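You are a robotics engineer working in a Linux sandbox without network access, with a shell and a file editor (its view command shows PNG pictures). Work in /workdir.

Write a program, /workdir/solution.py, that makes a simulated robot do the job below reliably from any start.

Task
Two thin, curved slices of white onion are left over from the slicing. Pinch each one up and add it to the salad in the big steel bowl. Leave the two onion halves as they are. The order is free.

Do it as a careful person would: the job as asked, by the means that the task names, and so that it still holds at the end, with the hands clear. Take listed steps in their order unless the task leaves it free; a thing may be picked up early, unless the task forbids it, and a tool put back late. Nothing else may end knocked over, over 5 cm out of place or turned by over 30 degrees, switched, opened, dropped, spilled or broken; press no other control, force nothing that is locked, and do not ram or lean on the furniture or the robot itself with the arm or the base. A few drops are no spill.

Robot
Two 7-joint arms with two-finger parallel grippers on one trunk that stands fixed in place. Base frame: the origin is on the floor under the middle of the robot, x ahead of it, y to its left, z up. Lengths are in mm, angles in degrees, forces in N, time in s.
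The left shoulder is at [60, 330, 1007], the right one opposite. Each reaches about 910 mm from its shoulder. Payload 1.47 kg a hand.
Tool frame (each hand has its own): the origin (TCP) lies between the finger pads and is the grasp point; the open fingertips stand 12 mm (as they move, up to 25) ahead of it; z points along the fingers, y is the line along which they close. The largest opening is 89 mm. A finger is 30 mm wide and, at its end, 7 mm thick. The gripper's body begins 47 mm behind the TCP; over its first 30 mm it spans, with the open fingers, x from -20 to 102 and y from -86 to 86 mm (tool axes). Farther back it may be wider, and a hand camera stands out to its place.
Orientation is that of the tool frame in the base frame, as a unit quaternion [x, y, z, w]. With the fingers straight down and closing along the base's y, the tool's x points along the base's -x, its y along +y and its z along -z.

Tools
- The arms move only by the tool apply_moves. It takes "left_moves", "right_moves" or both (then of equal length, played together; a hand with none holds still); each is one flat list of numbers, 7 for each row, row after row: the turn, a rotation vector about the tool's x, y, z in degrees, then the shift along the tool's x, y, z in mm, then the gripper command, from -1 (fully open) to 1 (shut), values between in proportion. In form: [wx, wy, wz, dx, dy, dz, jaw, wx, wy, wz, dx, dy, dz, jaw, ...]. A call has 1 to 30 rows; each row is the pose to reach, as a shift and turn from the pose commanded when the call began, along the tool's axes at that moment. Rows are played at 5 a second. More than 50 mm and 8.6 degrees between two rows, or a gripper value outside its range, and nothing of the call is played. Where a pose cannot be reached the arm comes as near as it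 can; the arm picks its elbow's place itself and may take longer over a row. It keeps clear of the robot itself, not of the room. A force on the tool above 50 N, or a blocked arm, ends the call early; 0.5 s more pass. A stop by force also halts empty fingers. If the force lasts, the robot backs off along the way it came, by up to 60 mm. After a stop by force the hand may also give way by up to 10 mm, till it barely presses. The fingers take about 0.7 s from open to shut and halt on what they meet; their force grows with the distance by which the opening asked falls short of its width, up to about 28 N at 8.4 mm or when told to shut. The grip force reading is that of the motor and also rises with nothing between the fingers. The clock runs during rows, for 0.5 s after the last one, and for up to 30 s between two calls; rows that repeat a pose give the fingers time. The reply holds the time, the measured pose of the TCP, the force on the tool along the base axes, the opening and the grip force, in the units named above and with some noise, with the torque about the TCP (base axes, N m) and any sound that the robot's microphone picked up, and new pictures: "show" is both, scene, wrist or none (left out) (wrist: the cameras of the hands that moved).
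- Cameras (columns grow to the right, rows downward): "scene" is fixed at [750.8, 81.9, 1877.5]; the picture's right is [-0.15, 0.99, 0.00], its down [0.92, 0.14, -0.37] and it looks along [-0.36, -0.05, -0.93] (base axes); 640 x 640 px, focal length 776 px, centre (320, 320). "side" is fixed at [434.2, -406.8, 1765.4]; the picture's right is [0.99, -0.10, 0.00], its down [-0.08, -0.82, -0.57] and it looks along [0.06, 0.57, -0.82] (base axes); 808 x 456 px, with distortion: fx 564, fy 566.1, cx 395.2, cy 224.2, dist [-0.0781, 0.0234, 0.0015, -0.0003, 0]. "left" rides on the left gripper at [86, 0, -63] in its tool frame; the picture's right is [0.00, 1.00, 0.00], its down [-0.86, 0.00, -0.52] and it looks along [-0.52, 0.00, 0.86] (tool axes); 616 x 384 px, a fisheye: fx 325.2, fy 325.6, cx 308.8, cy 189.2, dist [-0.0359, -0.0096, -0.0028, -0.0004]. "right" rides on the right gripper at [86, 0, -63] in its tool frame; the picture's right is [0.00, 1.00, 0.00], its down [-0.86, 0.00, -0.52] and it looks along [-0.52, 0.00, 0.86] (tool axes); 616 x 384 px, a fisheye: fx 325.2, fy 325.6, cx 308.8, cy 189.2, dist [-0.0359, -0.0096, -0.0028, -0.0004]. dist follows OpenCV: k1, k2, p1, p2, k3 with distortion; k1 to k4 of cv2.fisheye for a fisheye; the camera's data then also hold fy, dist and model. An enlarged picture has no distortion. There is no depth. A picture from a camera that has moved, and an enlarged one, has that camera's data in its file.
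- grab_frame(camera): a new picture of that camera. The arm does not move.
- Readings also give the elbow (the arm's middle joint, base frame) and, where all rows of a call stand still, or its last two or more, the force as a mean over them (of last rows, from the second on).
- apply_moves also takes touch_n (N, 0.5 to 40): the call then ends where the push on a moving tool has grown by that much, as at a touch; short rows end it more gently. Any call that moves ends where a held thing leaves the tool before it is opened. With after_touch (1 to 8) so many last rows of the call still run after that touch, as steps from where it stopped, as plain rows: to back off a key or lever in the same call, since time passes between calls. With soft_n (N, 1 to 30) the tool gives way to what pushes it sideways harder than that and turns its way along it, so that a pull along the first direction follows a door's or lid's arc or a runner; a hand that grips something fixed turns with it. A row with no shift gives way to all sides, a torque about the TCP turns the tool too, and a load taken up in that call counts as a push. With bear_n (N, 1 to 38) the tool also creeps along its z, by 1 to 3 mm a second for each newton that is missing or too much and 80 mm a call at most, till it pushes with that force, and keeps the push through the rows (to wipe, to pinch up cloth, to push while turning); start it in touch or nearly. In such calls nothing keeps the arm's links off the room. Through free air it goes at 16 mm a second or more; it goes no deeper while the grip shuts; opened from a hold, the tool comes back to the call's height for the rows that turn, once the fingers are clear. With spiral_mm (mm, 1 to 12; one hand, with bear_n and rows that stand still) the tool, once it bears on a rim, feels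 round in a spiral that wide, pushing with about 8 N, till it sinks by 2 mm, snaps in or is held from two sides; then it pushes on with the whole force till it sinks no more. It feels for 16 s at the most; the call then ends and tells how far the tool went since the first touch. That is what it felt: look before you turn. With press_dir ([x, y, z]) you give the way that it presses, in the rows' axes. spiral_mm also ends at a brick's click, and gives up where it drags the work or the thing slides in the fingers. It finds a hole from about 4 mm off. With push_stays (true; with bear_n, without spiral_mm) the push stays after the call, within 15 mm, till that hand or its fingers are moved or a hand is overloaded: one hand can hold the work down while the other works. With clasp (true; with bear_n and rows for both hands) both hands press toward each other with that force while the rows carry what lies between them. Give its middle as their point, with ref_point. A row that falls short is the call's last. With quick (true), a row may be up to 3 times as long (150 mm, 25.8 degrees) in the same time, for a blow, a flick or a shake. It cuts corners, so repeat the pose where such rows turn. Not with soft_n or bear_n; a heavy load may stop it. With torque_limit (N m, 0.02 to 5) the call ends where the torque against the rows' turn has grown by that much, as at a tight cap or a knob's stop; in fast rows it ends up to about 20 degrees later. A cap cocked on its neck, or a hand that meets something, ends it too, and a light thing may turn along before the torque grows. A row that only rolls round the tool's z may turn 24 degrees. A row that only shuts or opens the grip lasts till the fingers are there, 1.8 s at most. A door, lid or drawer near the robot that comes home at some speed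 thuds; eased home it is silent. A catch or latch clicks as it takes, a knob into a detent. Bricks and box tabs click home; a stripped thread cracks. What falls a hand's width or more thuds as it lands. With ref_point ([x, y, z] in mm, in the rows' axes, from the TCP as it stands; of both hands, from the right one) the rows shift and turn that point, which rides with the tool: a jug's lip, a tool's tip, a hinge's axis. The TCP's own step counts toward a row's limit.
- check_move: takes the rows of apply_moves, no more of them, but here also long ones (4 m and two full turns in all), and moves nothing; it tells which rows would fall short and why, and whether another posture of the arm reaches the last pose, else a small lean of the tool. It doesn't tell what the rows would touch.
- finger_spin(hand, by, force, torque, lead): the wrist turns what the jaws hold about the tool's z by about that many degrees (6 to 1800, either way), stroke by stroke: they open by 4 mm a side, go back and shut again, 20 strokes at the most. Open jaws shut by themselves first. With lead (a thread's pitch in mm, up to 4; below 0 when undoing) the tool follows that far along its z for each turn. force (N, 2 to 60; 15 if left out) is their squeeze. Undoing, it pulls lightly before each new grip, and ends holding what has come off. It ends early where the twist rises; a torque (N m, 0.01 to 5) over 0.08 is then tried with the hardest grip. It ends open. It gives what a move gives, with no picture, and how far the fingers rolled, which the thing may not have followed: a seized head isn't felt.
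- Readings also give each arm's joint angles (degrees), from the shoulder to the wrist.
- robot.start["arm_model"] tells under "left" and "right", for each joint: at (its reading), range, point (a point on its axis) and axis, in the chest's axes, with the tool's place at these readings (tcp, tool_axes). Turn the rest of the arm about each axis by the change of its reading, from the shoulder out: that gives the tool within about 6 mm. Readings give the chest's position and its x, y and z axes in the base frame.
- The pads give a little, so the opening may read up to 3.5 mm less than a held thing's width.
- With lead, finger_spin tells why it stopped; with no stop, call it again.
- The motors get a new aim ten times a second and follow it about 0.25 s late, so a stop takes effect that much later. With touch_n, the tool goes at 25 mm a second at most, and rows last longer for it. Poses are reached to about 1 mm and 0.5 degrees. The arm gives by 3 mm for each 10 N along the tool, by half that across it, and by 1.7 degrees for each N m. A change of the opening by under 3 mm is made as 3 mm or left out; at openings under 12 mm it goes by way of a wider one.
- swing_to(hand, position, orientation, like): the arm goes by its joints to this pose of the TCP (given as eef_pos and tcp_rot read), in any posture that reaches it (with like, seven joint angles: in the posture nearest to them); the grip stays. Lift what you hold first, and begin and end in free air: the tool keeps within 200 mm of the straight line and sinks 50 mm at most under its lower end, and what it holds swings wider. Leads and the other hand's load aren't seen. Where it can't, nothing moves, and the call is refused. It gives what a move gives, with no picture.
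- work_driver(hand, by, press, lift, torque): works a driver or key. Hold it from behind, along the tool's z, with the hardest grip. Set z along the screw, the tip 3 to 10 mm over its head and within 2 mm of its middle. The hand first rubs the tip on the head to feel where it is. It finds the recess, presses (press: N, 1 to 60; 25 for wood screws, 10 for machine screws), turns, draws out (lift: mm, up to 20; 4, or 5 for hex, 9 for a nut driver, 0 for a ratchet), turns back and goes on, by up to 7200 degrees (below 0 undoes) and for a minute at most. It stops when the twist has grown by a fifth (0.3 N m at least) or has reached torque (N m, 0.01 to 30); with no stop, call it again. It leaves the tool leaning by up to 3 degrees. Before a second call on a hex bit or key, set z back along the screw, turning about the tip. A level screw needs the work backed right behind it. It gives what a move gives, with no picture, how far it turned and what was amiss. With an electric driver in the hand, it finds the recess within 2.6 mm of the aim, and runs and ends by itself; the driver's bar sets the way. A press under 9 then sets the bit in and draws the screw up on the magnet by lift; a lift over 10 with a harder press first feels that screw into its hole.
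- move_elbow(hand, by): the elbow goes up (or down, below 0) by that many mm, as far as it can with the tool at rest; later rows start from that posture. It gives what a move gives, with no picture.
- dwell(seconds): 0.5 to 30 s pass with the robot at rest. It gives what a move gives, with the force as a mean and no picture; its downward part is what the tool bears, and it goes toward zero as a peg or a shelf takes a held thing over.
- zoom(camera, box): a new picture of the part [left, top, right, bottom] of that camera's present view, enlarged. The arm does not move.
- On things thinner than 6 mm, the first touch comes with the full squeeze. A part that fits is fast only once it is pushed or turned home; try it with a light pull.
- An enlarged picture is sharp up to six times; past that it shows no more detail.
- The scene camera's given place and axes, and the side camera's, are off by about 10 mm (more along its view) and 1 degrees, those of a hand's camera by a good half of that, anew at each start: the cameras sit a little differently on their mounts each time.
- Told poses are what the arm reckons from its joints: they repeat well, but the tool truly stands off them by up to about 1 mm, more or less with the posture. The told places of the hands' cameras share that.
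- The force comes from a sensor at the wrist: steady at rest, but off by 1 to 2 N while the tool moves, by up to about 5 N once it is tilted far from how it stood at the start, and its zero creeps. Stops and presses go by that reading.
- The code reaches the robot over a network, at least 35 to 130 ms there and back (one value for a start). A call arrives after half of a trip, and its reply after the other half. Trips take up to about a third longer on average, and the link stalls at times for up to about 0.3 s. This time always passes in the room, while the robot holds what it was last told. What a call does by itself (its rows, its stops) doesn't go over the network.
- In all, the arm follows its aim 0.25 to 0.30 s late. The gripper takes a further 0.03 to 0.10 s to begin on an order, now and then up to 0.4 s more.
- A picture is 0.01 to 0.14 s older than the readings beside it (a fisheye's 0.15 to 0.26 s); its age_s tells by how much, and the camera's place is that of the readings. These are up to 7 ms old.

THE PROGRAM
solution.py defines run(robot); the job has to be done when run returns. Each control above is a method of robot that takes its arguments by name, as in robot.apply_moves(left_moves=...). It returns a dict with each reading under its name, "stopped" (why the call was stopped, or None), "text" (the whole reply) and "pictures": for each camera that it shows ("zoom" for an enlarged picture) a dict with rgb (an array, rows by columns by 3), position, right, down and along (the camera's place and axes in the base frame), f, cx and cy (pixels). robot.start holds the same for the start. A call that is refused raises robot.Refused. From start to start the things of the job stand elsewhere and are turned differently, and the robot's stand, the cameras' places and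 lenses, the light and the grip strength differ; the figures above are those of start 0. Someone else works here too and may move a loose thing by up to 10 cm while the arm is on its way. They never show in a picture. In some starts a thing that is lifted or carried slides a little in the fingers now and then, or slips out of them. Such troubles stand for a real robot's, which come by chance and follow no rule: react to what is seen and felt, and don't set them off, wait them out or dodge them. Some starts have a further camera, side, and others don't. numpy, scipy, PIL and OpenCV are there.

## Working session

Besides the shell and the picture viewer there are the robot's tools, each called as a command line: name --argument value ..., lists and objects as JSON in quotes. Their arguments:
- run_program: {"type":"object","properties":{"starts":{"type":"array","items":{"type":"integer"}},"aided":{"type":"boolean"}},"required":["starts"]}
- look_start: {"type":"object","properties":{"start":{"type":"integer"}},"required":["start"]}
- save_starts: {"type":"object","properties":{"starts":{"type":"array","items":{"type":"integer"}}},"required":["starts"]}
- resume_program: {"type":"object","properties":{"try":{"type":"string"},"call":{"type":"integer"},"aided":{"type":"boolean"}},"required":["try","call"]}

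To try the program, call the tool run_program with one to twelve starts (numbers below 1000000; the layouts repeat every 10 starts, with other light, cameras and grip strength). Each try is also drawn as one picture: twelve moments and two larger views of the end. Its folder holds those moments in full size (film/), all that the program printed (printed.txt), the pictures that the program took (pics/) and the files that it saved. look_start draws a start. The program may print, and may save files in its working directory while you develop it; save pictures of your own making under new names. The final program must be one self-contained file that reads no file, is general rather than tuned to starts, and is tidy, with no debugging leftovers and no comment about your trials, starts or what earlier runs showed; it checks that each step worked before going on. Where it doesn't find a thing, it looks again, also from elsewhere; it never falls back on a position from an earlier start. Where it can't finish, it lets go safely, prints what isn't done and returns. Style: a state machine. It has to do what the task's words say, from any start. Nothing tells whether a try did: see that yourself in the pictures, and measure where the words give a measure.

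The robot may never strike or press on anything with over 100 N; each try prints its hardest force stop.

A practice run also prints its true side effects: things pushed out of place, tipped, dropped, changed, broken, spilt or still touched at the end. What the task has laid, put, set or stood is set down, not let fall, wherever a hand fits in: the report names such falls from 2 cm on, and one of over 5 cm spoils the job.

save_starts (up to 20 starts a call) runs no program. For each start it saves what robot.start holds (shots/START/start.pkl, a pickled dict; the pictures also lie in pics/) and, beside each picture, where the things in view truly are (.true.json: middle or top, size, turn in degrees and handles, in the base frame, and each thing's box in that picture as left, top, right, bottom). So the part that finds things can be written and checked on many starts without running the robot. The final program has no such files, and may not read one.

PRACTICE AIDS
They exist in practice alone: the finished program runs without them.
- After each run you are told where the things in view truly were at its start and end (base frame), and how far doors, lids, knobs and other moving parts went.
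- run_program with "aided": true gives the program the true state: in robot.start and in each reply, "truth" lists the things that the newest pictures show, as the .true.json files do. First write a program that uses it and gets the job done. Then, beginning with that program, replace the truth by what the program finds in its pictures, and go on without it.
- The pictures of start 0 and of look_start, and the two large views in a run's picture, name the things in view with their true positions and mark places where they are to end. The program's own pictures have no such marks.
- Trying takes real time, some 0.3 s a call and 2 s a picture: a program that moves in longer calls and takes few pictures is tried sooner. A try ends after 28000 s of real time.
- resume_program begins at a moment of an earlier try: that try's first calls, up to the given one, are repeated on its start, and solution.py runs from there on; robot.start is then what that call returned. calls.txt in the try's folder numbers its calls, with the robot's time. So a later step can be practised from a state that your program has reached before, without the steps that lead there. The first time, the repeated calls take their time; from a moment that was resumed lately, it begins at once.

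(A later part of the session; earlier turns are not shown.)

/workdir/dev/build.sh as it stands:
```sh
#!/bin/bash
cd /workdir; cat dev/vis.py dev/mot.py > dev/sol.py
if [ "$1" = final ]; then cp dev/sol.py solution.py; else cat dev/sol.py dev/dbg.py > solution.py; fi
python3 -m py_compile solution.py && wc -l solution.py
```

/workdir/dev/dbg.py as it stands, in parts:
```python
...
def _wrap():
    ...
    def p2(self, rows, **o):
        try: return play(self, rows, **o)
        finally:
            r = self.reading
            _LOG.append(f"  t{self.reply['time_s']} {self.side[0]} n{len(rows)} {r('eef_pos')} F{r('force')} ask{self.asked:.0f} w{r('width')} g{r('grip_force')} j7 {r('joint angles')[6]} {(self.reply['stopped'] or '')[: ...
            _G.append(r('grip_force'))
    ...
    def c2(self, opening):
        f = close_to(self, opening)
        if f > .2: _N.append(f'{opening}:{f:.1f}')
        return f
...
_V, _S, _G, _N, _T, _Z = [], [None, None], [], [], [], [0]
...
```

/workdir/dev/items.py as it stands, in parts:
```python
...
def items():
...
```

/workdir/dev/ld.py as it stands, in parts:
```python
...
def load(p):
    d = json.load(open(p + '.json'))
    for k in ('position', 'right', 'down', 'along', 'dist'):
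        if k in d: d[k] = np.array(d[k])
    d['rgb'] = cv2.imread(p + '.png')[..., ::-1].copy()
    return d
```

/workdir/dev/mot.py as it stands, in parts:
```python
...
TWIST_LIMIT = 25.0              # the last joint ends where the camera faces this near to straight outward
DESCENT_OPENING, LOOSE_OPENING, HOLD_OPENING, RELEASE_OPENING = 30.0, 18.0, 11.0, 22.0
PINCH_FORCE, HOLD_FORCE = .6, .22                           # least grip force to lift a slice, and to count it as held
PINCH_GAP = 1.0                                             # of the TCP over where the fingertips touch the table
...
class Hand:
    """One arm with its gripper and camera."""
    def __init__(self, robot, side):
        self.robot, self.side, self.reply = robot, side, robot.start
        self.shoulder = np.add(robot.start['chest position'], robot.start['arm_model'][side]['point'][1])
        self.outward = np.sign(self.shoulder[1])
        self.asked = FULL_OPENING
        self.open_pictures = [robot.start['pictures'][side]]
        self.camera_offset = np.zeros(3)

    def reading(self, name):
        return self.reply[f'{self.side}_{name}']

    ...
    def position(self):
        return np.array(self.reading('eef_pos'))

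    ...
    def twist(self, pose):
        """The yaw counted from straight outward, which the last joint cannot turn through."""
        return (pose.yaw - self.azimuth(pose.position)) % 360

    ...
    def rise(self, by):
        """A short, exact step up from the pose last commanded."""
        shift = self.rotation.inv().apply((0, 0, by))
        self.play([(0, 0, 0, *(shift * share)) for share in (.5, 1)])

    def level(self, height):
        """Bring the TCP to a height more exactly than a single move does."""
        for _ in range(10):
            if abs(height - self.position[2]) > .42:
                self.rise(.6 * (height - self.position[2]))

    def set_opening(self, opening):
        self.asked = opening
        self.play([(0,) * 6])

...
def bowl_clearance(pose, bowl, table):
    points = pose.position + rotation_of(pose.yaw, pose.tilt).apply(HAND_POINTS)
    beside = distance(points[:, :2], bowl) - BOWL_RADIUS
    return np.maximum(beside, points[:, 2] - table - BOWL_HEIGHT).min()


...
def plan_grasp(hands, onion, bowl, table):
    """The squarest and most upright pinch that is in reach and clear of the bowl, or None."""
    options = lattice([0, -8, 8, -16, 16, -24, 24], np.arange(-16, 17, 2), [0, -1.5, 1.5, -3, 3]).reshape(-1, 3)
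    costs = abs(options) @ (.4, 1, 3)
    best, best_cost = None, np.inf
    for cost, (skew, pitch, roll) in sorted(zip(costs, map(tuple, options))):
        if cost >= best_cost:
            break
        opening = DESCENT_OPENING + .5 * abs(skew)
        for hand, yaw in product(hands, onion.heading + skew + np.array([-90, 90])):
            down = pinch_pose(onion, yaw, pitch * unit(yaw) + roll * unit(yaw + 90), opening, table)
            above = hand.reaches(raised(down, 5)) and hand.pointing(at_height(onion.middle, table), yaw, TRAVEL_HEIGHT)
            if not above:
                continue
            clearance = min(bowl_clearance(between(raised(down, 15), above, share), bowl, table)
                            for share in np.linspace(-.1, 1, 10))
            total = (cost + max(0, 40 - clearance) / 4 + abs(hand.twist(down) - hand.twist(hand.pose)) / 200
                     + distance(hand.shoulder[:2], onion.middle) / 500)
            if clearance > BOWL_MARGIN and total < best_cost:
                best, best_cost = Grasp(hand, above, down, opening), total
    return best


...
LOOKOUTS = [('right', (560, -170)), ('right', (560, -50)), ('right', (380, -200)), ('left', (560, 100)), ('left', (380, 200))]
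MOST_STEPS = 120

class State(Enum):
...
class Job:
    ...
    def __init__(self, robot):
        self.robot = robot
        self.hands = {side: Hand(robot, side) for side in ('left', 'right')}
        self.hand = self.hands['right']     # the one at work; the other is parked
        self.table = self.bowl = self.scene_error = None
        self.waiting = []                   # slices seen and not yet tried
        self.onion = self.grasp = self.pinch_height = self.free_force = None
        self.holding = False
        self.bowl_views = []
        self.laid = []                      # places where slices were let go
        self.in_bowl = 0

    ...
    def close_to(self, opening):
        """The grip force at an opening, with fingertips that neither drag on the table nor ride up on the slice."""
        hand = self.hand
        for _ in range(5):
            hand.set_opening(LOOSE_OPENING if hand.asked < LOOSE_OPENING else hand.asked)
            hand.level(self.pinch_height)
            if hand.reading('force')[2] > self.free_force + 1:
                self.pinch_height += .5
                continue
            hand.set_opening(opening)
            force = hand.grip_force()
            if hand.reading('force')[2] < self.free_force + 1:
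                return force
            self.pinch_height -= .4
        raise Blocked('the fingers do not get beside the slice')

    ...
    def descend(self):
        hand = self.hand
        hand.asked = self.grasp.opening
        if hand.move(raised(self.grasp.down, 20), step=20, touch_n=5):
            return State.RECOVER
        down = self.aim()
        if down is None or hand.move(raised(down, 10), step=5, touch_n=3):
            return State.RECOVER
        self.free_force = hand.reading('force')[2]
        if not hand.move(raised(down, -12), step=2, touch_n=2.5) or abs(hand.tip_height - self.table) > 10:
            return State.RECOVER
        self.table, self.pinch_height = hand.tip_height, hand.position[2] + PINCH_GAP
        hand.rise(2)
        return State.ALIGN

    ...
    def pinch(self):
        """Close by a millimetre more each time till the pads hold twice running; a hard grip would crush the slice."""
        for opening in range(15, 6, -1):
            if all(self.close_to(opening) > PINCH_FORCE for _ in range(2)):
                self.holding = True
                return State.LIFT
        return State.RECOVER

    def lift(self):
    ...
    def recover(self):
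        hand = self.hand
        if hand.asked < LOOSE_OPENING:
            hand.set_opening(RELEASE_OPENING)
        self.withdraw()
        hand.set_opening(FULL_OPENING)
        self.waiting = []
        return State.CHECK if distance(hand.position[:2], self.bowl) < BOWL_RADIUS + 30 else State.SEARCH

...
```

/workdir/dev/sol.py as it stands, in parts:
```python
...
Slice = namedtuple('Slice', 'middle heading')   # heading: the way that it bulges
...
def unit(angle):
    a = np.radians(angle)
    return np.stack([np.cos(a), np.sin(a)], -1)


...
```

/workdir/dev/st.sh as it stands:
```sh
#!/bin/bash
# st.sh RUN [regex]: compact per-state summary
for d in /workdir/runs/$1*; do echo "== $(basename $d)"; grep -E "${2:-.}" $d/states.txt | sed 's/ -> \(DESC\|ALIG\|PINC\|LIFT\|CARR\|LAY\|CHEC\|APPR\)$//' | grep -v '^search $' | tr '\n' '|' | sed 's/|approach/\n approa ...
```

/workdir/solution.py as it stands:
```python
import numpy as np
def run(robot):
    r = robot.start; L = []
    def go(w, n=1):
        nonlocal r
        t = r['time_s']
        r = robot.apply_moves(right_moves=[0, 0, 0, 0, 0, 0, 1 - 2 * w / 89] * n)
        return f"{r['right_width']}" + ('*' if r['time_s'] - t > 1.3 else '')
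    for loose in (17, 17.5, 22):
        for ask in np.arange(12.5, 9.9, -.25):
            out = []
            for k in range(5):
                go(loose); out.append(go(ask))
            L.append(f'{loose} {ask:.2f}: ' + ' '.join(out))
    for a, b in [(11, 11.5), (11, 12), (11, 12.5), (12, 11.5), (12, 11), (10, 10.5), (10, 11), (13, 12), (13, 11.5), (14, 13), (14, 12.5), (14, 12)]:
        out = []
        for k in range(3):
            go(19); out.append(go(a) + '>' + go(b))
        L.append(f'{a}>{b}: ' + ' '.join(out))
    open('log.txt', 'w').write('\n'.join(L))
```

```bash
cd /workdir; cat dev/vw.py; cat dev/vv.py; python3 - <<'E'
import json,glob
d=json.load(open(glob.glob('shots/8/pics/*scene.true.json')[0]))
print(type(d), d if not isinstance(d,list) else '')
if isinstance(d,list):
    for t in d: print({k:v for k,v in t.items() if k!='box'})
E
```

```text
import pickle,glob,cv2,numpy as np,sys
def tile(ims,n,W=616,H=384):
    out=[]
    for im,t in ims:
        s=min(W/im.shape[1],H/im.shape[0]); im=cv2.resize(im,None,fx=s,fy=s,interpolation=cv2.INTER_AREA if s<1 else cv2.INTER_LINEAR)
        if im.ndim==2: im=np.dstack([im]*3)
        c=np.zeros((H,W,3),np.uint8); c[:min(H,im.shape[0]),:min(W,im.shape[1])]=im[:H,:W]
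        cv2.putText(c,str(t),(5,15),0,.5,(255,255,0),1); out.append(c)
    while len(out)%n: out.append(out[0]*0)
    return np.vstack([np.hstack(out[i:i+n]) for i in range(0,len(out),n)])
def save(f,ims,n,W=616,H=384): cv2.imwrite(f,tile(ims,n,W,H)[...,::-1])
import pickle,sys
from vw import save
V=pickle.load(open(f'/workdir/runs/{sys.argv[1]}/views.pkl','rb'))
sel=[int(a) for a in sys.argv[2:]] or range(len(V))
save('/workdir/v/a.png',[(V[i]['pic']['rgb'],f"{i} {V[i]['state']} t{V[i]['t']}") for i in sel],3,554,346)
<class 'dict'> {'time_s': 0.0, 'things': [{'name': 'slice of onion', 'centre': [690.0, -150.0, 883.0], 'size': [53.0, 36.0, 4.0], 'yaw': -90.0, 'tilt': 0, 'foot_top_z': [881.0, 885.0], 'box': [282, 556, 325, 581]}, {'name': 'big steel salad bowl', 'centre': [471.0, 2.0, 929.0], 'size': [278.0, 278.0, 98.0], 'yaw': -171.0, 'tilt': 0, 'foot_top_z': [880.0, 978.0], 'box': [281, 279, 490, 477]}, {'name': 'slice of onion', 'centre': [702.0, -27.0, 883.0], 'size': [57.0, 34.0, 4.0], 'yaw': 71.0, 'tilt': 0, 'foot_top_z': [881.0, 885.0], 'box': [376, 545, 417, 578]}, {'name': 'slice of tomato', 'centre': [385.0, 42.0, 926.0], 'size': [29.0, 34.0, 19.0], 'yaw': -171.0, 'tilt': 7, 'foot_top_z': [914.0, 938.0], 'box': [383, 316, 409, 331]}, {'name': 'strip of chilli', 'centre': [413.0, 69.0, 918.0], 'size': [38.0, 19.0, 3.0], 'yaw': -159.0, 'tilt': 55, 'foot_top_z': [902.0, 933.0], 'box': [408, 330, 429, 348]}, {'name': 'slice of tomato', 'centre': [463.0, 77.0, 921.0], 'size': [45.0, 30.0, 5.0], 'yaw': -161.0, 'tilt': 2, 'foot_top_z': [918.0, 924.0], 'box': [421, 356, 444, 385]}, {'name': 'slice of tomato', 'centre': [412.0, 40.0, 914.0], 'size': [42.0, 47.0, 7.0], 'yaw': -173.0, 'tilt': 10, 'foot_top_z': [905.0, 923.0], 'box': [380, 331, 416, 356]}, {'name': 'slice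 of tomato', 'centre': [466.0, 68.0, 916.0], 'size': [45.0, 44.0, 6.0], 'yaw': -170.0, 'tilt': 2, 'foot_top_z': [912.0, 920.0], 'box': [413, 359, 435, 390]}, {'name': 'slice of tomato', 'centre': [427.0, 20.0, 917.0], 'size': [48.0, 48.0, 7.0], 'yaw': -172.0, 'tilt': 11, 'foot_top_z': [907.0, 927.0], 'box': [375, 336, 403, 373]}, {'name': 'pinch of chopped herbs', 'centre': [449.0, 76.0, 917.0], 'size': [46.0, 56.0, 40.0], 'yaw': -169.0, 'tilt': 1, 'foot_top_z': [897.0, 938.0], 'box': [409, 346, 455, 368]}, {'name': 'pinch of chopped herbs', 'centre': [419.0, 50.0, 903.0], 'size': [41.0, 42.0, 11.0], 'yaw': -171.0, 'tilt': 0, 'foot_top_z': [897.0, 908.0], 'box': [402, 341, 424, 364]}, {'name': 'slice of tomato', 'centre': [463.0, 47.0, 910.0], 'size': [31.0, 42.0, 5.0], 'yaw': -170.0, 'tilt': 1, 'foot_top_z': [908.0, 913.0], 'box': [394, 367, 415, 384]}, {'name': 'pinch of chopped herbs', 'centre': [403.0, 24.0, 903.0], 'size': [38.0, 40.0, 11.0], 'yaw': -171.0, 'tilt': 0, 'foot_top_z': [897.0, 908.0], 'box': [369, 328, 386, 352]}, {'name': 'slice of tomato', 'centre': [493.0, 36.0, 919.0], 'size': [40.0, 32.0, 10.0], 'yaw': -170.0, 'tilt': 0, 'foot_top_z': [914.0, 924.0], 'box': [400, 382, 420, 412]}, {'name': 'pinch of chopped herbs', 'centre': [445.0, 34.0, 903.0], 'size': [39.0, 39.0, 11.0], 'yaw': -170.0, 'tilt': 0, 'foot_top_z': [897.0, 908.0], 'box': [393, 358, 409, 372]}, {'name': 'pinch of chopped herbs', 'centre': [496.0, 74.0, 915.0], 'size': [51.0, 48.0, 36.0], 'yaw': -172.0, 'tilt': 0, 'foot_top_z': [897.0, 933.0], 'box': [422, 381, 455, 409]}]}
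```

```bash
cd /workdir; python3 - <<'E'
import cv2,glob,numpy as np
ims=[cv2.resize(cv2.imread(glob.glob(f'shots/{s}/pics/*scene.png')[0])[60:520,90:550],(400,400),interpolation=cv2.INTER_AREA) for s in (2,6,8,9,4,5)]
cv2.imwrite('v/a.png',np.vstack([np.hstack(ims[:3]),np.hstack(ims[3:])]))
E
```

```text
(no output)
```

View /workdir/v/a.png

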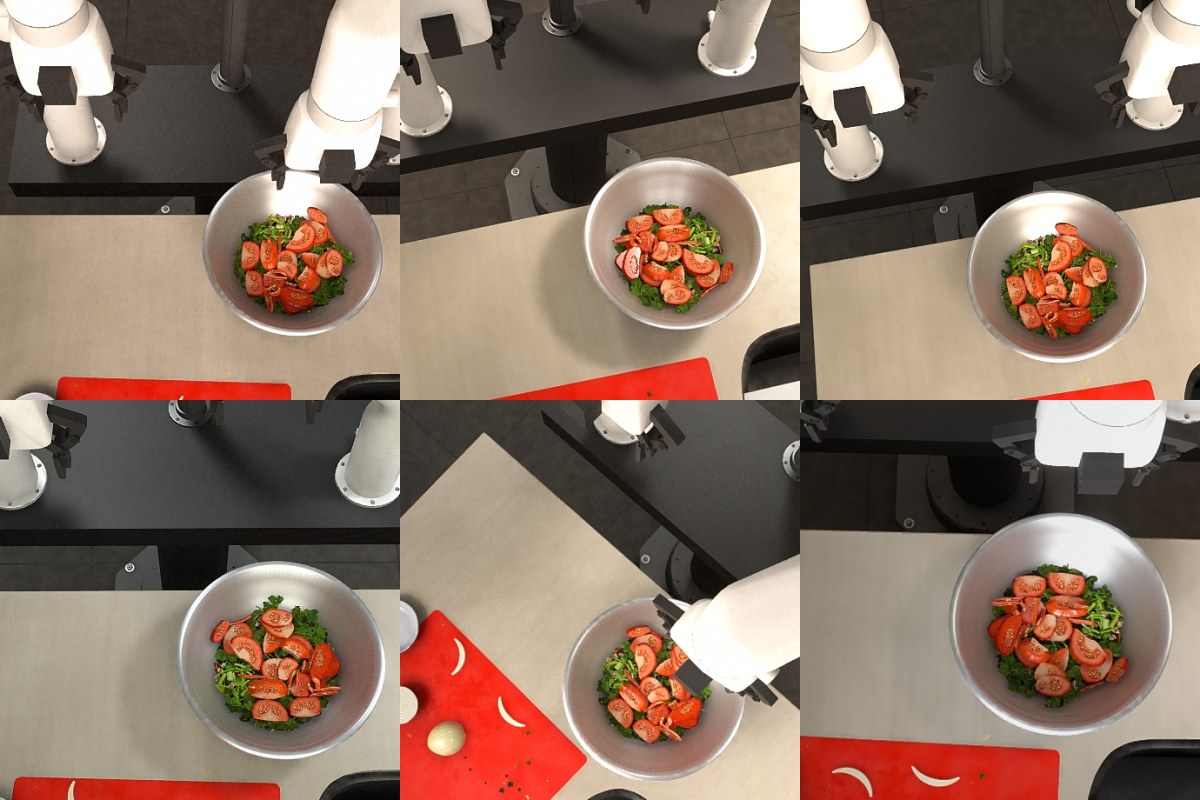

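```bash
cd /workdir; cp dev/mot.py dev/mot_v2.py; python3 - <<'E'
s=open('dev/mot.py').read()
def rep(a,b):
    global s
    assert s.count(a)==1,(s.count(a),a)
    s=s.replace(a,b)
rep("""DESCENT_OPENING, LOOSE_OPENING, HOLD_OPENING, RELEASE_OPENING = 30.0, 18.0, 11.0, 22.0
PINCH_FORCE, HOLD_FORCE = .6, .22  ""","""DESCENT_OPENING, FIRST_OPENING, HOLD_OPENING, RELEASE_OPENING = 30.0, 14.0, 11.0, 22.0
CLOSING_STEP, CLOSING_RUN = .7, 6.5
PINCH_FORCE, HOLD_FORCE = .45, .18  """)
rep('''    def level(self, height):
        """Bring the TCP to a height more exactly than a single move does."""
        for _ in range(10):
            if abs(height - self.position[2]) > .42:
                self.rise(.6 * (height - self.position[2]))
''','''    def bears(self):
        """Whether the fingertips press on something under them."""
        return self.reading('force')[2] > self.free_force + 1

    def level(self, height):
        """Bring the TCP to a height more exactly than a single move does."""
        for _ in range(10):
            error = height - self.position[2]
            if error > .42 or error < -.42 and not self.bears():
                self.rise(.6 * error)
''')
rep("""        self.camera_offset = np.zeros(3)
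""","""        self.camera_offset = np.zeros(3)
        self.free_force = 0.0
""")
rep("self.onion = self.grasp = self.pinch_height = self.free_force = None","self.onion = self.grasp = self.pinch_height = None")
rep("self.free_force = hand.reading('force')[2]","hand.free_force = hand.reading('force')[2]")
rep('''            hand.set_opening(LOOSE_OPENING if hand.asked < LOOSE_OPENING else hand.asked)
            hand.level(self.pinch_height)
            if hand.reading('force')[2] > self.free_force + 1:
''','''            hand.set_opening(max(opening + CLOSING_RUN, hand.asked))
            hand.level(self.pinch_height)
            if hand.bears():
''')
rep("""            if hand.reading('force')[2] < self.free_force + 1:
""","""            if not hand.bears():
""")
rep('''        """Close by a millimetre more each time till the pads hold twice running; a hard grip would crush the slice."""
        for opening in range(15, 6, -1):
            if all(self.close_to(opening) > PINCH_FORCE for _ in range(2)):
                self.holding = True
                return State.LIFT
        return State.RECOVER
''','''        """Close a little farther each time till the pads feel the slice.

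        The jaws would crush it if the opening asked lay a millimetre under its width.
        """
        opening = FIRST_OPENING
        for _ in range(16):
            if self.close_to(opening) > PINCH_FORCE:
                self.holding = True
                return State.LIFT
            opening = min(self.hand.reading('width') - CLOSING_STEP, opening - .05)
            if opening < 6.5:
                break
        return State.RECOVER
''')
rep("if hand.asked < LOOSE_OPENING:","if hand.asked < RELEASE_OPENING:")
rep("np.arange(-16, 17, 2), [0, -1.5, 1.5, -3, 3])","[0, 1, -1, 2, -2, *range(12, 21, 2), *range(-20, -11, 2)], [0, -1.5, 1.5])")
rep("MOST_STEPS = 120","MOST_STEPS = 60")
open('dev/mot.py','w').write(s)
s=open('dev/dbg.py').read()
rep("ask{self.asked:.0f}","ask{self.asked:.2f}")
rep("if f > .2: _N.append(f'{opening}:{f:.1f}')","if f > .2: _N.append(f'{opening:.1f}:{self.hand.reading(\"width\")}/{f:.1f}')")
open('dev/dbg.py','w').write(s)
E
dev/build.sh; cat > dev/t8.py <<'E'
import pickle,json,glob,sys,time,numpy as np
sys.path.insert(0,'/workdir/dev')
from sol import *
import sol
class R: pass
for s in range(10):
    r=R(); r.start=pickle.load(open(f'/workdir/shots/{s}/start.pkl','rb'))
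    hands=[Hand(r,k) for k in('left','right')]
    T=json.load(open(glob.glob(f'/workdir/shots/{s}/pics/*scene.true.json')[0]))['things']
    bowl=np.array([t for t in T if 'bowl' in t['name']][0]['centre'][:2])
    f=glob.glob(f'/workdir/runs/021_start3{s}/states.txt')[0]
    import re
    l=open(f).readline()
    for x,y,h in re.findall(r'\(\[\s*([-\d.]+),\s*([-\d.]+)\s*\]\), (-?\d+)',l):
        o=Slice(np.array([float(x),float(y)]),float(h)); t=time.time()
        g=plan_grasp(hands,o,bowl,881.)
        if g is None: print(s,o,None); continue
        d=g.down
        print(s,o.middle,o.heading,g.hand.side,f'tw{g.hand.twist(d):.0f} pitch {np.dot(d.tilt, unit(d.yaw)):.0f} roll {np.dot(d.tilt, unit(d.yaw + 90)):.1f} w{g.opening:.0f} cl{bowl_clearance(d, bowl, 881.):.0f} t{time.time()-t:.1f}')
E
python3 dev/t8.py
```

```text
848 solution.py
0 [ 690.1 -135.9] 297.0 right tw190 pitch 0 roll 0.0 w30 cl153 t0.0
0 [676.8 -37. ] 208.0 right tw93 pitch 0 roll 0.0 w30 cl66 t0.0
1 [677.6 -18.2] 152.0 right tw215 pitch 0 roll 0.0 w30 cl75 t0.0
1 [677.4 -96.1] 149.0 right tw218 pitch 0 roll 0.0 w30 cl133 t0.0
2 [ 645.2 -104.2] 281.0 right tw170 pitch 0 roll 0.0 w30 cl94 t0.0
2 [ 638.2 -216.1] 176.0 right tw255 pitch 0 roll 0.0 w30 cl156 t0.0
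3 [648.5 -79.4] 147.0 right tw214 pitch 0 roll 0.0 w30 cl49 t0.0
3 [ 619.9 -216.8] 347.0 right tw245 pitch 0 roll 0.0 w30 cl121 t0.0
4 [ 610.6 -197.4] 129.0 right tw206 pitch 0 roll 0.0 w30 cl108 t0.0
4 [629.9 -76.9] -4.0 right tw242 pitch 0 roll 0.0 w30 cl28 t0.0
5 [681.9 -44.3] 347.0 right tw232 pitch 0 roll 0.0 w30 cl37 t0.0
5 [ 674.7 -141.2] 149.0 right tw222 pitch 0 roll 0.0 w30 cl106 t0.0
6 [ 723.4 -224.3] 52.0 right tw313 pitch 0 roll 0.0 w30 cl101 t0.0
7 [693.7 -40. ] 288.0 right tw173 pitch 0 roll 0.0 w30 cl72 t0.0
7 [ 659.9 -170.8] 299.0 right tw194 pitch 0 roll 0.0 w30 cl137 t0.0
8 [708.3 -38.6] 312.0 right tw190 pitch -2 roll 0.0 w34 cl30 t0.0
8 [ 680.4 -144.4] 148.0 right tw221 pitch 0 roll 0.0 w30 cl48 t0.0
9 [ 671.9 -151. ] 298.0 right tw192 pitch 0 roll 0.0 w30 cl114 t0.0
9 [705.7 -45.1] 148.0 right tw223 pitch -1 roll -0.0 w34 cl62 t0.0
```

run_program --starts '[40,41,42,43,44,45,46,47,48,49]'

```text
start 40: the program ran to its end; ended at 152 s after 121 calls; force stops 0; side effects: none; picture: runs/023_start40/film.png
truly, at the start (base frame, mm): slice of onion middle [686.0, -123.0, 883.0], turned 59.0 degrees; big steel salad bowl middle [490.0, 170.0, 929.0], turned -90.0 degrees; slice of onion middle [686.0, -30.0, 883.0], turned -32.0 degrees; slice of tomato middle [437.0, 92.0, 926.0], turned -90.0 degrees; strip of chilli middle [415.0, 124.0, 918.0], turned -78.0 degrees; slice of tomato middle [415.0, 174.0, 921.0], turned -80.0 degrees; slice of tomato middle [424.0, 175.0, 916.0], turned -90.0 degrees; slice of tomato middle [443.0, 118.0, 914.0], turned -92.0 degrees; pinch of chopped herbs middle [413.0, 160.0, 917.0], turned -88.0 degrees; slice of tomato middle [465.0, 129.0, 917.0], turned -91.0 degrees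; pinch of chopped herbs middle [434.0, 126.0, 903.0], turned -90.0 degrees; slice of tomato middle [445.0, 169.0, 910.0], turned -90.0 degrees; pinch of chopped herbs middle [423.0, 206.0, 915.0], turned -91.0 degrees; slice of tomato middle [459.0, 197.0, 919.0], turned -89.0 degrees; pinch of chopped herbs middle [458.0, 107.0, 903.0], turned -90.0 degrees; pinch of chopped herbs middle [454.0, 149.0, 903.0], turned -90.0 degrees
truly, at the end (base frame, mm): slice of onion middle [476.0, 175.0, 922.0], turned 88.0 degrees; big steel salad bowl middle [490.0, 170.0, 929.0], turned -90.0 degrees; slice of onion middle [495.0, 149.0, 921.0], turned -13.0 degrees; pinch of chopped herbs middle [444.0, 226.0, 910.0], turned -89.0 degrees; slice of tomato middle [480.0, 234.0, 918.0], turned -88.0 degrees; pinch of chopped herbs middle [423.0, 206.0, 915.0], turned -91.0 degrees; slice of tomato middle [415.0, 174.0, 921.0], turned -80.0 degrees; slice of tomato middle [487.0, 242.0, 915.0], turned -88.0 degrees; strip of chilli middle [477.0, 219.0, 916.0], turned -73.0 degrees; slice of tomato middle [456.0, 207.0, 911.0], turned -89.0 degrees; slice of tomato middle [424.0, 175.0, 916.0], turned -90.0 degrees; slice of tomato middle [460.0, 197.0, 919.0], turned -89.0 degrees; slice of tomato middle [485.0, 215.0, 910.0], turned -90.0 degrees; strip of chilli middle [486.0, 208.0, 914.0], turned -92.0 degrees; strip of chilli middle [521.0, 238.0, 917.0], turned -85.0 degrees; pinch of chopped herbs middle [467.0, 208.0, 903.0], turned -90.0 degrees
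truly, parts that move: top drawer slides from 0 (shut) to 475 (open) mm: 0 at the start, 0 to 0 on the way, 0 at the end
3 of 2 slices seen in the bowl

start 41: the program ran to its end; ended at 141 s after 121 calls; force stops 0; side effects: none; picture: runs/023_start41/film.png
truly, at the start (base frame, mm): slice of onion middle [690.0, -100.0, 883.0], turned -90.0 degrees; big steel salad bowl middle [467.0, 176.0, 929.0], turned 8.0 degrees; slice of onion middle [690.0, -20.0, 883.0], turned -90.0 degrees; slice of tomato middle [405.0, 157.0, 919.0], turned 10.0 degrees; strip of chilli middle [395.0, 197.0, 917.0], turned 13.0 degrees; strip of chilli middle [410.0, 189.0, 919.0], turned 17.0 degrees; slice of tomato middle [396.0, 163.0, 915.0], turned 10.0 degrees; strip of chilli middle [399.0, 203.0, 916.0], turned 16.0 degrees; strip of chilli middle [420.0, 156.0, 916.0], turned 24.0 degrees; strip of chilli middle [418.0, 198.0, 917.0], turned 1.0 degrees; strip of chilli middle [436.0, 193.0, 917.0], turned 9.0 degrees; strip of chilli middle [430.0, 166.0, 914.0], turned 6.0 degrees; slice of tomato middle [444.0, 142.0, 919.0], turned 9.0 degrees; slice of tomato middle [405.0, 195.0, 911.0], turned 5.0 degrees; strip of chilli middle [445.0, 192.0, 917.0], turned 19.0 degrees; slice of tomato middle [423.0, 165.0, 910.0], turned 8.0 degrees
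truly, at the end (base frame, mm): slice of onion middle [494.0, 159.0, 917.0], turned -62.0 degrees; big steel salad bowl middle [467.0, 176.0, 929.0], turned 8.0 degrees; slice of onion middle [469.0, 179.0, 924.0], turned -62.0 degrees; slice of tomato middle [422.0, 224.0, 912.0], turned 8.0 degrees; strip of chilli middle [399.0, 203.0, 916.0], turned 16.0 degrees; strip of chilli middle [395.0, 197.0, 917.0], turned 13.0 degrees; pinch of chopped herbs middle [416.0, 228.0, 903.0], turned 8.0 degrees; strip of chilli middle [418.0, 198.0, 917.0], turned 1.0 degrees; strip of chilli middle [410.0, 189.0, 919.0], turned 17.0 degrees; slice of tomato middle [405.0, 195.0, 911.0], turned 5.0 degrees; pinch of chopped herbs middle [450.0, 240.0, 903.0], turned 8.0 degrees; slice of tomato middle [469.0, 236.0, 911.0], turned 9.0 degrees; pinch of chopped herbs middle [401.0, 199.0, 903.0], turned 8.0 degrees; strip of chilli middle [436.0, 193.0, 917.0], turned 9.0 degrees; slice of tomato middle [430.0, 191.0, 912.0], turned 8.0 degrees; pinch of chopped herbs middle [439.0, 210.0, 903.0], turned 8.0 degrees
truly, parts that move: top drawer slides from 0 (shut) to 475 (open) mm: 0 at the start, 0 to 0 on the way, 0 at the end
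2 of 2 slices seen in the bowl

start 42: the program ran to its end; ended at 154 s after 127 calls; force stops 0; side effects: none; picture: runs/023_start42/film.png
truly, at the start (base frame, mm): slice of onion middle [649.0, -218.0, 883.0], turned -64.0 degrees; big steel salad bowl middle [402.0, 73.0, 929.0], turned 180.0 degrees; slice of onion middle [644.0, -92.0, 883.0], turned 39.0 degrees; slice of tomato middle [324.0, 126.0, 926.0], turned -180.0 degrees; crumb of minced pork middle [320.0, 62.0, 914.0], turned -177.0 degrees; slice of tomato middle [361.0, 99.0, 917.0], turned 179.0 degrees; strip of chilli middle [376.0, 42.0, 922.0], turned 180.0 degrees; crumb of minced pork middle [325.0, 73.0, 911.0], turned -176.0 degrees; slice of tomato middle [350.0, 120.0, 914.0], turned 178.0 degrees; crumb of minced pork middle [328.0, 82.0, 910.0], turned 179.0 degrees; strip of chilli middle [323.0, 65.0, 909.0], turned -163.0 degrees; strip of chilli middle [356.0, 149.0, 918.0], turned -168.0 degrees; crumb of minced pork middle [339.0, 52.0, 911.0], turned -180.0 degrees; strip of chilli middle [368.0, 63.0, 913.0], turned -173.0 degrees; slice of tomato middle [389.0, 44.0, 916.0], turned -180.0 degrees; pinch of chopped herbs middle [336.0, 67.0, 903.0], turned 180.0 degrees
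truly, at the end (base frame, mm): slice of onion middle [400.0, 81.0, 925.0], turned -19.0 degrees; big steel salad bowl middle [402.0, 73.0, 929.0], turned 180.0 degrees; slice of onion middle [415.0, 84.0, 923.0], turned 58.0 degrees; strip of chilli middle [356.0, 148.0, 917.0], turned -168.0 degrees; slice of tomato middle [324.0, 126.0, 926.0], turned -180.0 degrees; slice of tomato middle [406.0, 148.0, 921.0], turned -170.0 degrees; crumb of minced pork middle [379.0, 144.0, 910.0], turned -179.0 degrees; pinch of chopped herbs middle [393.0, 150.0, 917.0], turned -178.0 degrees; slice of tomato middle [407.0, 139.0, 916.0], turned -180.0 degrees; slice of tomato middle [350.0, 120.0, 914.0], turned 178.0 degrees; pinch of chopped herbs middle [358.0, 129.0, 903.0], turned 180.0 degrees
truly, parts that move: top drawer slides from 0 (shut) to 475 (open) mm: 0 at the start, 0 to 0 on the way, 0 at the end
2 of 2 slices seen in the bowl

start 43: the program ran to its end; ended at 151 s after 125 calls; force stops 0; side effects: none; picture: runs/023_start43/film.png
truly, at the start (base frame, mm): slice of onion middle [611.0, -217.0, 883.0], turned 108.0 degrees; big steel salad bowl middle [440.0, 70.0, 929.0], turned -90.0 degrees; slice of onion middle [661.0, -86.0, 883.0], turned -96.0 degrees; slice of tomato middle [365.0, 74.0, 921.0], turned -80.0 degrees; slice of tomato middle [409.0, 97.0, 919.0], turned -89.0 degrees; slice of tomato middle [430.0, 134.0, 919.0], turned -88.0 degrees; strip of chilli middle [427.0, 119.0, 916.0], turned -74.0 degrees; slice of tomato middle [374.0, 75.0, 916.0], turned -90.0 degrees; slice of tomato middle [406.0, 107.0, 911.0], turned -89.0 degrees; slice of tomato middle [437.0, 142.0, 915.0], turned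 -88.0 degrees; strip of chilli middle [436.0, 108.0, 914.0], turned -92.0 degrees; slice of tomato middle [441.0, 86.0, 918.0], turned -89.0 degrees; pinch of chopped herbs middle [373.0, 106.0, 915.0], turned -91.0 degrees; strip of chilli middle [461.0, 124.0, 919.0], turned -81.0 degrees; slice of tomato middle [387.0, -8.0, 926.0], turned -90.0 degrees; pinch of chopped herbs middle [394.0, 126.0, 910.0], turned -89.0 degrees
truly, at the end (base frame, mm): slice of onion middle [435.0, 82.0, 927.0], turned 142.0 degrees; big steel salad bowl middle [440.0, 70.0, 929.0], turned -90.0 degrees; slice of onion middle [437.0, 53.0, 922.0], turned -70.0 degrees; slice of tomato middle [430.0, 134.0, 918.0], turned -88.0 degrees; slice of tomato middle [437.0, 142.0, 915.0], turned -88.0 degrees
2 of 2 slices seen in the bowl

start 44: the program ran to its end; ended at 143 s after 125 calls; force stops 0; side effects: none; picture: runs/023_start44/film.png
truly, at the start (base frame, mm): slice of onion middle [619.0, -209.0, 883.0], turned -110.0 degrees; big steel salad bowl middle [440.0, 70.0, 929.0], turned -90.0 degrees; slice of onion middle [623.0, -74.0, 883.0], turned 112.0 degrees; slice of tomato middle [387.0, -8.0, 926.0], turned -90.0 degrees; slice of tomato middle [365.0, 74.0, 921.0], turned -80.0 degrees; strip of chilli middle [365.0, 24.0, 918.0], turned -78.0 degrees; slice of tomato middle [374.0, 75.0, 916.0], turned -90.0 degrees; crumb of minced pork middle [369.0, 47.0, 910.0], turned -89.0 degrees; slice of tomato middle [409.0, 98.0, 919.0], turned -89.0 degrees; pinch of chopped herbs middle [363.0, 60.0, 917.0], turned -88.0 degrees; slice of tomato middle [393.0, 18.0, 914.0], turned -92.0 degrees; slice of tomato middle [415.0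, 29.0, 917.0], turned -91.0 degrees; slice of tomato middle [395.0, 69.0, 910.0], turned -90.0 degrees; crumb of minced pork middle [452.0, -12.0, 914.0], turned -87.0 degrees; pinch of chopped herbs middle [373.0, 106.0, 915.0], turned -91.0 degrees; crumb of minced pork middle [432.0, -4.0, 910.0], turned -90.0 degrees
truly, at the end (base frame, mm): slice of onion middle [437.0, 89.0, 923.0], turned -76.0 degrees; big steel salad bowl middle [440.0, 70.0, 929.0], turned -90.0 degrees; slice of onion middle [428.0, 67.0, 925.0], turned 132.0 degrees; slice of tomato middle [430.0, 134.0, 918.0], turned -88.0 degrees; slice of tomato middle [437.0, 142.0, 915.0], turned -88.0 degrees
truly, parts that move: top drawer slides from 0 (shut) to 475 (open) mm: 0 at the start, 0 to 0 on the way, 0 at the end
2 of 2 slices seen in the bowl

start 45: the program ran to its end; ended at 143 s after 126 calls; force stops 0; side effects: none; picture: runs/023_start45/film.png
truly, at the start (base frame, mm): slice of onion middle [690.0, -150.0, 883.0], turned -90.0 degrees; big steel salad bowl middle [485.0, 113.0, 929.0], turned 89.0 degrees; slice of onion middle [677.0, -41.0, 883.0], turned 106.0 degrees; strip of chilli middle [453.0, 45.0, 917.0], turned 94.0 degrees; strip of chilli middle [448.0, 50.0, 916.0], turned 97.0 degrees; strip of chilli middle [464.0, 59.0, 919.0], turned 98.0 degrees; slice of tomato middle [427.0, 124.0, 911.0], turned 89.0 degrees; slice of tomato middle [456.0, 55.0, 911.0], turned 86.0 degrees; slice of tomato middle [487.0, 41.0, 915.0], turned 91.0 degrees; strip of chilli middle [454.0, 139.0, 922.0], turned 90.0 degrees; slice of tomato middle [430.0, 76.0, 912.0], turned 89.0 degrees; strip of chilli middle [456.0, 68.0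, 917.0], turned 82.0 degrees; slice of tomato middle [494.0, 49.0, 919.0], turned 91.0 degrees; pinch of chopped herbs middle [452.0, 52.0, 903.0], turned 89.0 degrees; pinch of chopped herbs middle [419.0, 106.0, 903.0], turned 89.0 degrees; slice of tomato middle [456.0, 126.0, 916.0], turned 90.0 degrees
truly, at the end (base frame, mm): slice of onion middle [502.0, 107.0, 923.0], turned -52.0 degrees; big steel salad bowl middle [485.0, 113.0, 929.0], turned 89.0 degrees; slice of onion middle [452.0, 102.0, 924.0], turned 125.0 degrees; crumb of minced pork middle [475.0, 195.0, 914.0], turned 96.0 degrees; strip of chilli middle [477.0, 192.0, 909.0], turned 107.0 degrees; pinch of chopped herbs middle [444.0, 172.0, 903.0], turned 89.0 degrees; strip of chilli middle [453.0, 140.0, 922.0], turned 88.0 degrees
truly, parts that move: top drawer slides from 0 (shut) to 475 (open) mm: 0 at the start, 0 to 0 on the way, 0 at the end
2 of 2 slices seen in the bowl

start 46: the program crashed; ended at 17 s after 7 calls; force stops 0; side effects: none; picture: runs/023_start46/film.png
truly, at the start (base frame, mm): slice of onion middle [721.0, -236.0, 883.0], turned 171.0 degrees; big steel salad bowl middle [523.0, 53.0, 929.0], turned 87.0 degrees; slice of onion middle [749.0, -72.0, 883.0], turned -107.0 degrees; strip of chilli middle [493.0, 81.0, 922.0], turned 87.0 degrees; slice of tomato middle [465.0, 67.0, 911.0], turned 87.0 degrees; pinch of chopped herbs middle [462.0, 88.0, 903.0], turned 87.0 degrees; slice of tomato middle [495.0, 67.0, 916.0], turned 87.0 degrees; pinch of chopped herbs middle [457.0, 49.0, 903.0], turned 87.0 degrees; pinch of chopped herbs middle [485.0, 114.0, 903.0], turned 87.0 degrees; slice of tomato middle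 [467.0, 19.0, 912.0], turned 87.0 degrees; strip of chilli middle [515.0, 88.0, 913.0], turned 94.0 degrees; strip of chilli middle [503.0, 34.0, 917.0], turned 98.0 degrees; strip of chilli middle [519.0, 132.0, 909.0], turned 104.0 degrees; strip of chilli middle [500.0, 26.0, 917.0], turned 87.0 degrees; pinch of chopped herbs middle [503.0, 91.0, 903.0], turned 87.0 degrees; pinch of chopped herbs middle [462.0, 14.0, 903.0], turned 87.0 degrees
truly, at the end (base frame, mm): slice of onion middle [721.0, -236.0, 883.0], turned 171.0 degrees; big steel salad bowl middle [523.0, 53.0, 929.0], turned 87.0 degrees; slice of onion middle [749.0, -72.0, 883.0], turned -107.0 degrees; slice of tomato middle [529.0, -12.0, 919.0], turned 89.0 degrees; strip of chilli middle [534.0, 3.0, 916.0], turned 103.0 degrees; slice of tomato middle [522.0, -20.0, 915.0], turned 89.0 degrees; slice of tomato middle [552.0, 24.0, 919.0], turned 88.0 degrees; strip of chilli middle [499.0, 0.0, 919.0], turned 96.0 degrees; strip of chilli middle [488.0, -14.0, 918.0], turned 91.0 degrees; strip of chilli middle [525.0, 14.0, 914.0], turned 85.0 degrees; slice of tomato middle [555.0, 14.0, 911.0], turned 87.0 degrees; pinch of chopped herbs middle [566.0, -6.0, 910.0], turned 87.0 degrees; slice of tomato middle [525.0, 8.0, 910.0], turned 87.0 degrees; strip of chilli middle [483.0, -8.0, 916.0], turned 95.0 degrees; strip of chilli middle [492.0, 9.0, 917.0], turned 79.0 degrees; slice of tomato middle [598.0, 44.0, 921.0], turned 97.0 degrees
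Traceback (most recent call last):
  File "solution.py", line 846, in run
    try: Job(robot).run()
         ~~~~~~~~~~~~~~^^
  File "solution.py", line 550, in run
    state = getattr(self, state.name.lower())()
  File "solution.py", line 827, in g
    out = f(self)
  File "solution.py", line 649, in survey
    self.scene_error = find_bowl(View(start['scene']), self.table) - self.bowl
                       ~~~~~~~~~~~~~~~~~~~~~~~~~~~~~~~~~~~~~~~~~~~~^~~~~~~~~~~
TypeError: unsupported operand type(s) for -: 'float' and 'NoneType'

start 47: the program ran to its end; ended at 166 s after 137 calls; force stops 0; side effects: none; picture: runs/023_start47/film.png
truly, at the start (base frame, mm): slice of onion middle [658.0, -163.0, 883.0], turned 61.0 degrees; big steel salad bowl middle [459.0, 115.0, 929.0], turned -86.0 degrees; slice of onion middle [693.0, -30.0, 883.0], turned 46.0 degrees; slice of tomato middle [412.0, 33.0, 926.0], turned -86.0 degrees; slice of tomato middle [384.0, 114.0, 921.0], turned -76.0 degrees; slice of tomato middle [392.0, 115.0, 916.0], turned -86.0 degrees; strip of chilli middle [387.0, 63.0, 918.0], turned -74.0 degrees; crumb of minced pork middle [389.0, 87.0, 910.0], turned -85.0 degrees; slice of tomato middle [416.0, 60.0, 914.0], turned -88.0 degrees; pinch of chopped herbs middle [383.0, 100.0, 917.0], turned -84.0 degrees; slice of tomato middle [427.0, 140.0, 919.0], turned -85.0 degrees; crumb of minced pork middle [476.0, 34.0, 914.0], turned -83.0 degrees; crumb of minced pork middle [465.0, 38.0, 911.0], turned -82.0 degrees; crumb of minced pork middle [456.0, 41.0, 910.0], turned -86.0 degrees; pinch of chopped herbs middle [389.0, 146.0, 915.0], turned -87.0 degrees; slice of tomato middle [414.0, 111.0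, 910.0], turned -86.0 degrees
truly, at the end (base frame, mm): slice of onion middle [424.0, 110.0, 922.0], turned 87.0 degrees; big steel salad bowl middle [459.0, 115.0, 929.0], turned -86.0 degrees; slice of onion middle [459.0, 138.0, 923.0], turned 61.0 degrees; slice of tomato middle [444.0, 178.0, 919.0], turned -84.0 degrees; slice of tomato middle [451.0, 187.0, 915.0], turned -84.0 degrees; pinch of chopped herbs middle [409.0, 168.0, 910.0], turned -85.0 degrees; strip of chilli middle [442.0, 163.0, 916.0], turned -70.0 degrees; pinch of chopped herbs middle [389.0, 146.0, 915.0], turned -87.0 degrees; strip of chilli middle [485.0, 185.0, 917.0], turned -81.0 degrees; slice of tomato middle [422.0, 150.0, 911.0], turned -85.0 degrees; slice of tomato middle [427.0, 140.0, 919.0], turned -85.0 degrees; strip of chilli middle [476.0, 171.0, 919.0], turned -77.0 degrees; slice of tomato middle [451.0, 159.0, 910.0], turned -86.0 degrees; strip of chilli middle [491.0, 181.0, 916.0], turned -78.0 degrees; slice of tomato middle [384.0, 114.0, 921.0], turned -76.0 degrees; strip of chilli middle [452.0, 153.0, 914.0], turned -88.0 degrees
truly, parts that move: top drawer slides from 0 (shut) to 475 (open) mm: 0 at the start, 0 to 0 on the way, 0 at the end
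2 of 2 slices seen in the bowl

start 48: the program crashed; ended at 8 s after 5 calls; force stops 0; side effects: none; picture: runs/023_start48/film.png
truly, at the start (base frame, mm): slice of onion middle [690.0, -150.0, 883.0], turned -90.0 degrees; big steel salad bowl middle [471.0, 2.0, 929.0], turned -171.0 degrees; slice of onion middle [702.0, -27.0, 883.0], turned 71.0 degrees; slice of tomato middle [385.0, 42.0, 926.0], turned -171.0 degrees; strip of chilli middle [413.0, 69.0, 918.0], turned -159.0 degrees; slice of tomato middle [463.0, 77.0, 921.0], turned -161.0 degrees; slice of tomato middle [412.0, 40.0, 914.0], turned -173.0 degrees; slice of tomato middle [427.0, 20.0, 917.0], turned -172.0 degrees; slice of tomato middle [466.0, 68.0, 916.0], turned -170.0 degrees; pinch of chopped herbs middle [449.0, 76.0, 917.0], turned -169.0 degrees; pinch of chopped herbs middle [419.0, 50.0, 903.0], turned -171.0 degrees; slice of tomato middle [463.0, 47.0, 910.0], turned -170.0 degrees; pinch of chopped herbs middle [403.0, 24.0, 903.0], turned -171.0 degrees; crumb of minced pork middle [392.0, -23.0, 914.0], turned -168.0 degrees; slice of tomato middle [493.0, 36.0, 919.0], turned -170.0 degrees; strip of chilli middle [450.0, -33.0, 922.0], turned -171.0 degrees
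truly, at the end (base frame, mm): slice of onion middle [690.0, -150.0, 883.0], turned -90.0 degrees; big steel salad bowl middle [471.0, 2.0, 929.0], turned -171.0 degrees; slice of onion middle [702.0, -27.0, 883.0], turned 71.0 degrees; strip of chilli middle [544.0, -18.0, 918.0], turned -166.0 degrees; strip of chilli middle [539.0, -24.0, 916.0], turned -163.0 degrees; strip of chilli middle [528.0, -10.0, 919.0], turned -162.0 degrees; strip of chilli middle [521.0, -19.0, 917.0], turned -178.0 degrees; slice of tomato middle [517.0, -46.0, 912.0], turned -171.0 degrees; strip of chilli middle [502.0, -14.0, 917.0], turned -170.0 degrees; slice of tomato middle [533.0, -17.0, 911.0], turned -174.0 degrees; slice of tomato middle [533.0, 22.0, 919.0], turned -169.0 degrees; strip of chilli middle [493.0, -13.0, 917.0], turned -160.0 degrees; slice of tomato middle [542.0, 16.0, 915.0], turned -169.0 degrees; slice of tomato middle [509.0, -13.0, 912.0], turned -171.0 degrees; strip of chilli middle [517.0, 23.0, 916.0], turned -155.0 degrees; pinch of chopped herbs middle [522.0, -49.0, 903.0], turned -171.0 degrees
Traceback (most recent call last):
  File "solution.py", line 846, in run
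    try: Job(robot).run()
         ~~~~~~~~~~~~~~^^
  File "solution.py", line 550, in run
    state = getattr(self, state.name.lower())()
  File "solution.py", line 827, in g
    out = f(self)
  File "solution.py", line 649, in survey
    self.scene_error = find_bowl(View(start['scene']), self.table) - self.bowl
                       ~~~~~~~~~~~~~~~~~~~~~~~~~~~~~~~~~~~~~~~~~~~~^~~~~~~~~~~
TypeError: unsupported operand type(s) for -: 'float' and 'NoneType'

start 49: the program ran to its end; ended at 144 s after 125 calls; force stops 0; side effects: none; picture: runs/023_start49/film.png
truly, at the start (base frame, mm): slice of onion middle [667.0, -146.0, 883.0], turned 58.0 degrees; big steel salad bowl middle [490.0, 120.0, 929.0], turned -90.0 degrees; slice of onion middle [714.0, -58.0, 883.0], turned -93.0 degrees; slice of tomato middle [415.0, 124.0, 921.0], turned -80.0 degrees; slice of tomato middle [424.0, 125.0, 916.0], turned -90.0 degrees; strip of chilli middle [415.0, 74.0, 918.0], turned -78.0 degrees; slice of tomato middle [459.0, 147.0, 919.0], turned -89.0 degrees; slice of tomato middle [437.0, 42.0, 926.0], turned -90.0 degrees; pinch of chopped herbs middle [413.0, 110.0, 917.0], turned -88.0 degrees; pinch of chopped herbs middle [423.0, 156.0, 915.0], turned -91.0 degrees; slice of tomato middle [445.0, 119.0, 910.0], turned -90.0 degrees; slice of tomato middle [456.0, 157.0, 911.0], turned -89.0 degrees; slice of tomato middle [465.0, 79.0, 917.0], turned -91.0 degrees; slice of tomato middle [443.0, 68.0, 914.0], turned -92.0 degrees; strip of chilli middle [477.0, 169.0, 916.0], turned -74.0 degrees; slice of tomato middle [480.0, 184.0, 919.0], turned -88.0 degrees
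truly, at the end (base frame, mm): slice of onion middle [474.0, 123.0, 922.0], turned 78.0 degrees; big steel salad bowl middle [490.0, 120.0, 929.0], turned -90.0 degrees; slice of onion middle [464.0, 108.0, 926.0], turned -67.0 degrees; slice of tomato middle [480.0, 184.0, 918.0], turned -88.0 degrees; pinch of chopped herbs middle [444.0, 176.0, 910.0], turned -89.0 degrees; slice of tomato middle [487.0, 192.0, 915.0], turned -88.0 degrees; pinch of chopped herbs middle [423.0, 156.0, 915.0], turned -91.0 degrees; strip of chilli middle [477.0, 169.0, 916.0], turned -73.0 degrees; slice of tomato middle [415.0, 124.0, 921.0], turned -80.0 degrees; slice of tomato middle [456.0, 157.0, 911.0], turned -89.0 degrees; slice of tomato middle [460.0, 147.0, 919.0], turned -89.0 degrees
truly, parts that move: top drawer slides from 0 (shut) to 475 (open) mm: 0 at the start, 0 to 0 on the way, 0 at the end
2 of 2 slices seen in the bowl
```

```bash
cd /workdir; dev/st.sh 023 'pinch|lift|carry|check|recover' | cut -c1-330; ls runs/023_start46/pics runs/023_start48/pics; cat runs/023_start46/calls.txt | cut -c1-150
```

```text
== 023_start40
pinch 11.6:12.0/1.2 h1.2 max 1.5|lift g0.9|carry g1.1|check 1 -> SEAR|pinch 10.9:11.2/1.1 h1.3 max 1.4|lift g1.0|carry g1.0|check 3 -> FINI|
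== 023_start41
pinch 11.3:11.3/0.6 h1.2 max 0.7|lift g0.5|carry g0.2|check 1 -> SEAR|pinch 12.2:12.0/0.8 h1.3 max 1.2|lift g0.4|carry g0.4|check 2 -> FINI|
== 023_start42
pinch 11.5:11.2/0.8 h1.2 max 1.2|lift g0.5|carry g0.3|check 1 -> SEAR|pinch 12.1:12.2/0.6 h1.1 max 1.3|lift g0.5|carry g0.4|check 2 -> FINI|
== 023_start43
pinch 11.4:11.2/0.8 h0.7 max 1.1|lift g0.6|carry g1.1|check 1 -> SEAR|pinch 12.0:12.1/0.9 h0.8 max 1.2|lift g0.6|carry g0.9|check 2 -> FINI|
== 023_start44
pinch 12.2:12.0/0.3 11.3:11.7/1.4 h1.2 max 1.7|lift g1.5|carry g1.4|check 1 -> SEAR|pinch 11.3:11.1/0.8 h1.1 max 1.0|lift g0.7|carry g0.9|check 2 -> FINI|
== 023_start45
pinch 10.8:11.2/1.1 h1.2 max 1.5|lift g1.4|carry g0.9|check 1 -> SEAR|pinch 10.8:11.2/0.9 h1.3 max 1.2|lift g1.4|carry g1.3|check 2 -> FINI|
== 023_start46

== 023_start47
pinch 11.3:11.2/0.3 10.5:10.8/1.3 h1.0 max 2.1|lift g1.4|carry g1.2|check 1 -> SEAR|pinch 11.3:11.2/1.1 h1.1 max 1.7|lift g1.1|carry g0.9|check 2 -> FINI|
== 023_start48

== 023_start49
pinch 10.8:11.2/1.2 h1.1 max 1.6|lift g1.1|carry g1.6|check 1 -> SEAR|pinch 11.3:11.2/0.8 h1.0 max 1.0|lift g0.6|carry g0.5|check 2 -> FINI|
runs/023_start46/pics:
000_left.json
000_left.png
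000_right.json
000_right.png
000_scene.json
000_scene.png
000_side.json
000_side.png
007_right.json
007_right.png
009_right.json
009_right.png

runs/023_start48/pics:
000_left.json
000_left.png
000_right.json
000_right.png
000_scene.json
000_scene.png
000_side.json
000_side.png
004_right.json
004_right.png
006_right.json
006_right.png
1 3.0 s apply_moves
2 7.3 s apply_moves
3 11.5 s apply_moves
4 15.6 s apply_moves
5 15.7 s grab_frame
6 17.1 s apply_moves
7 17.2 s grab_frame
```

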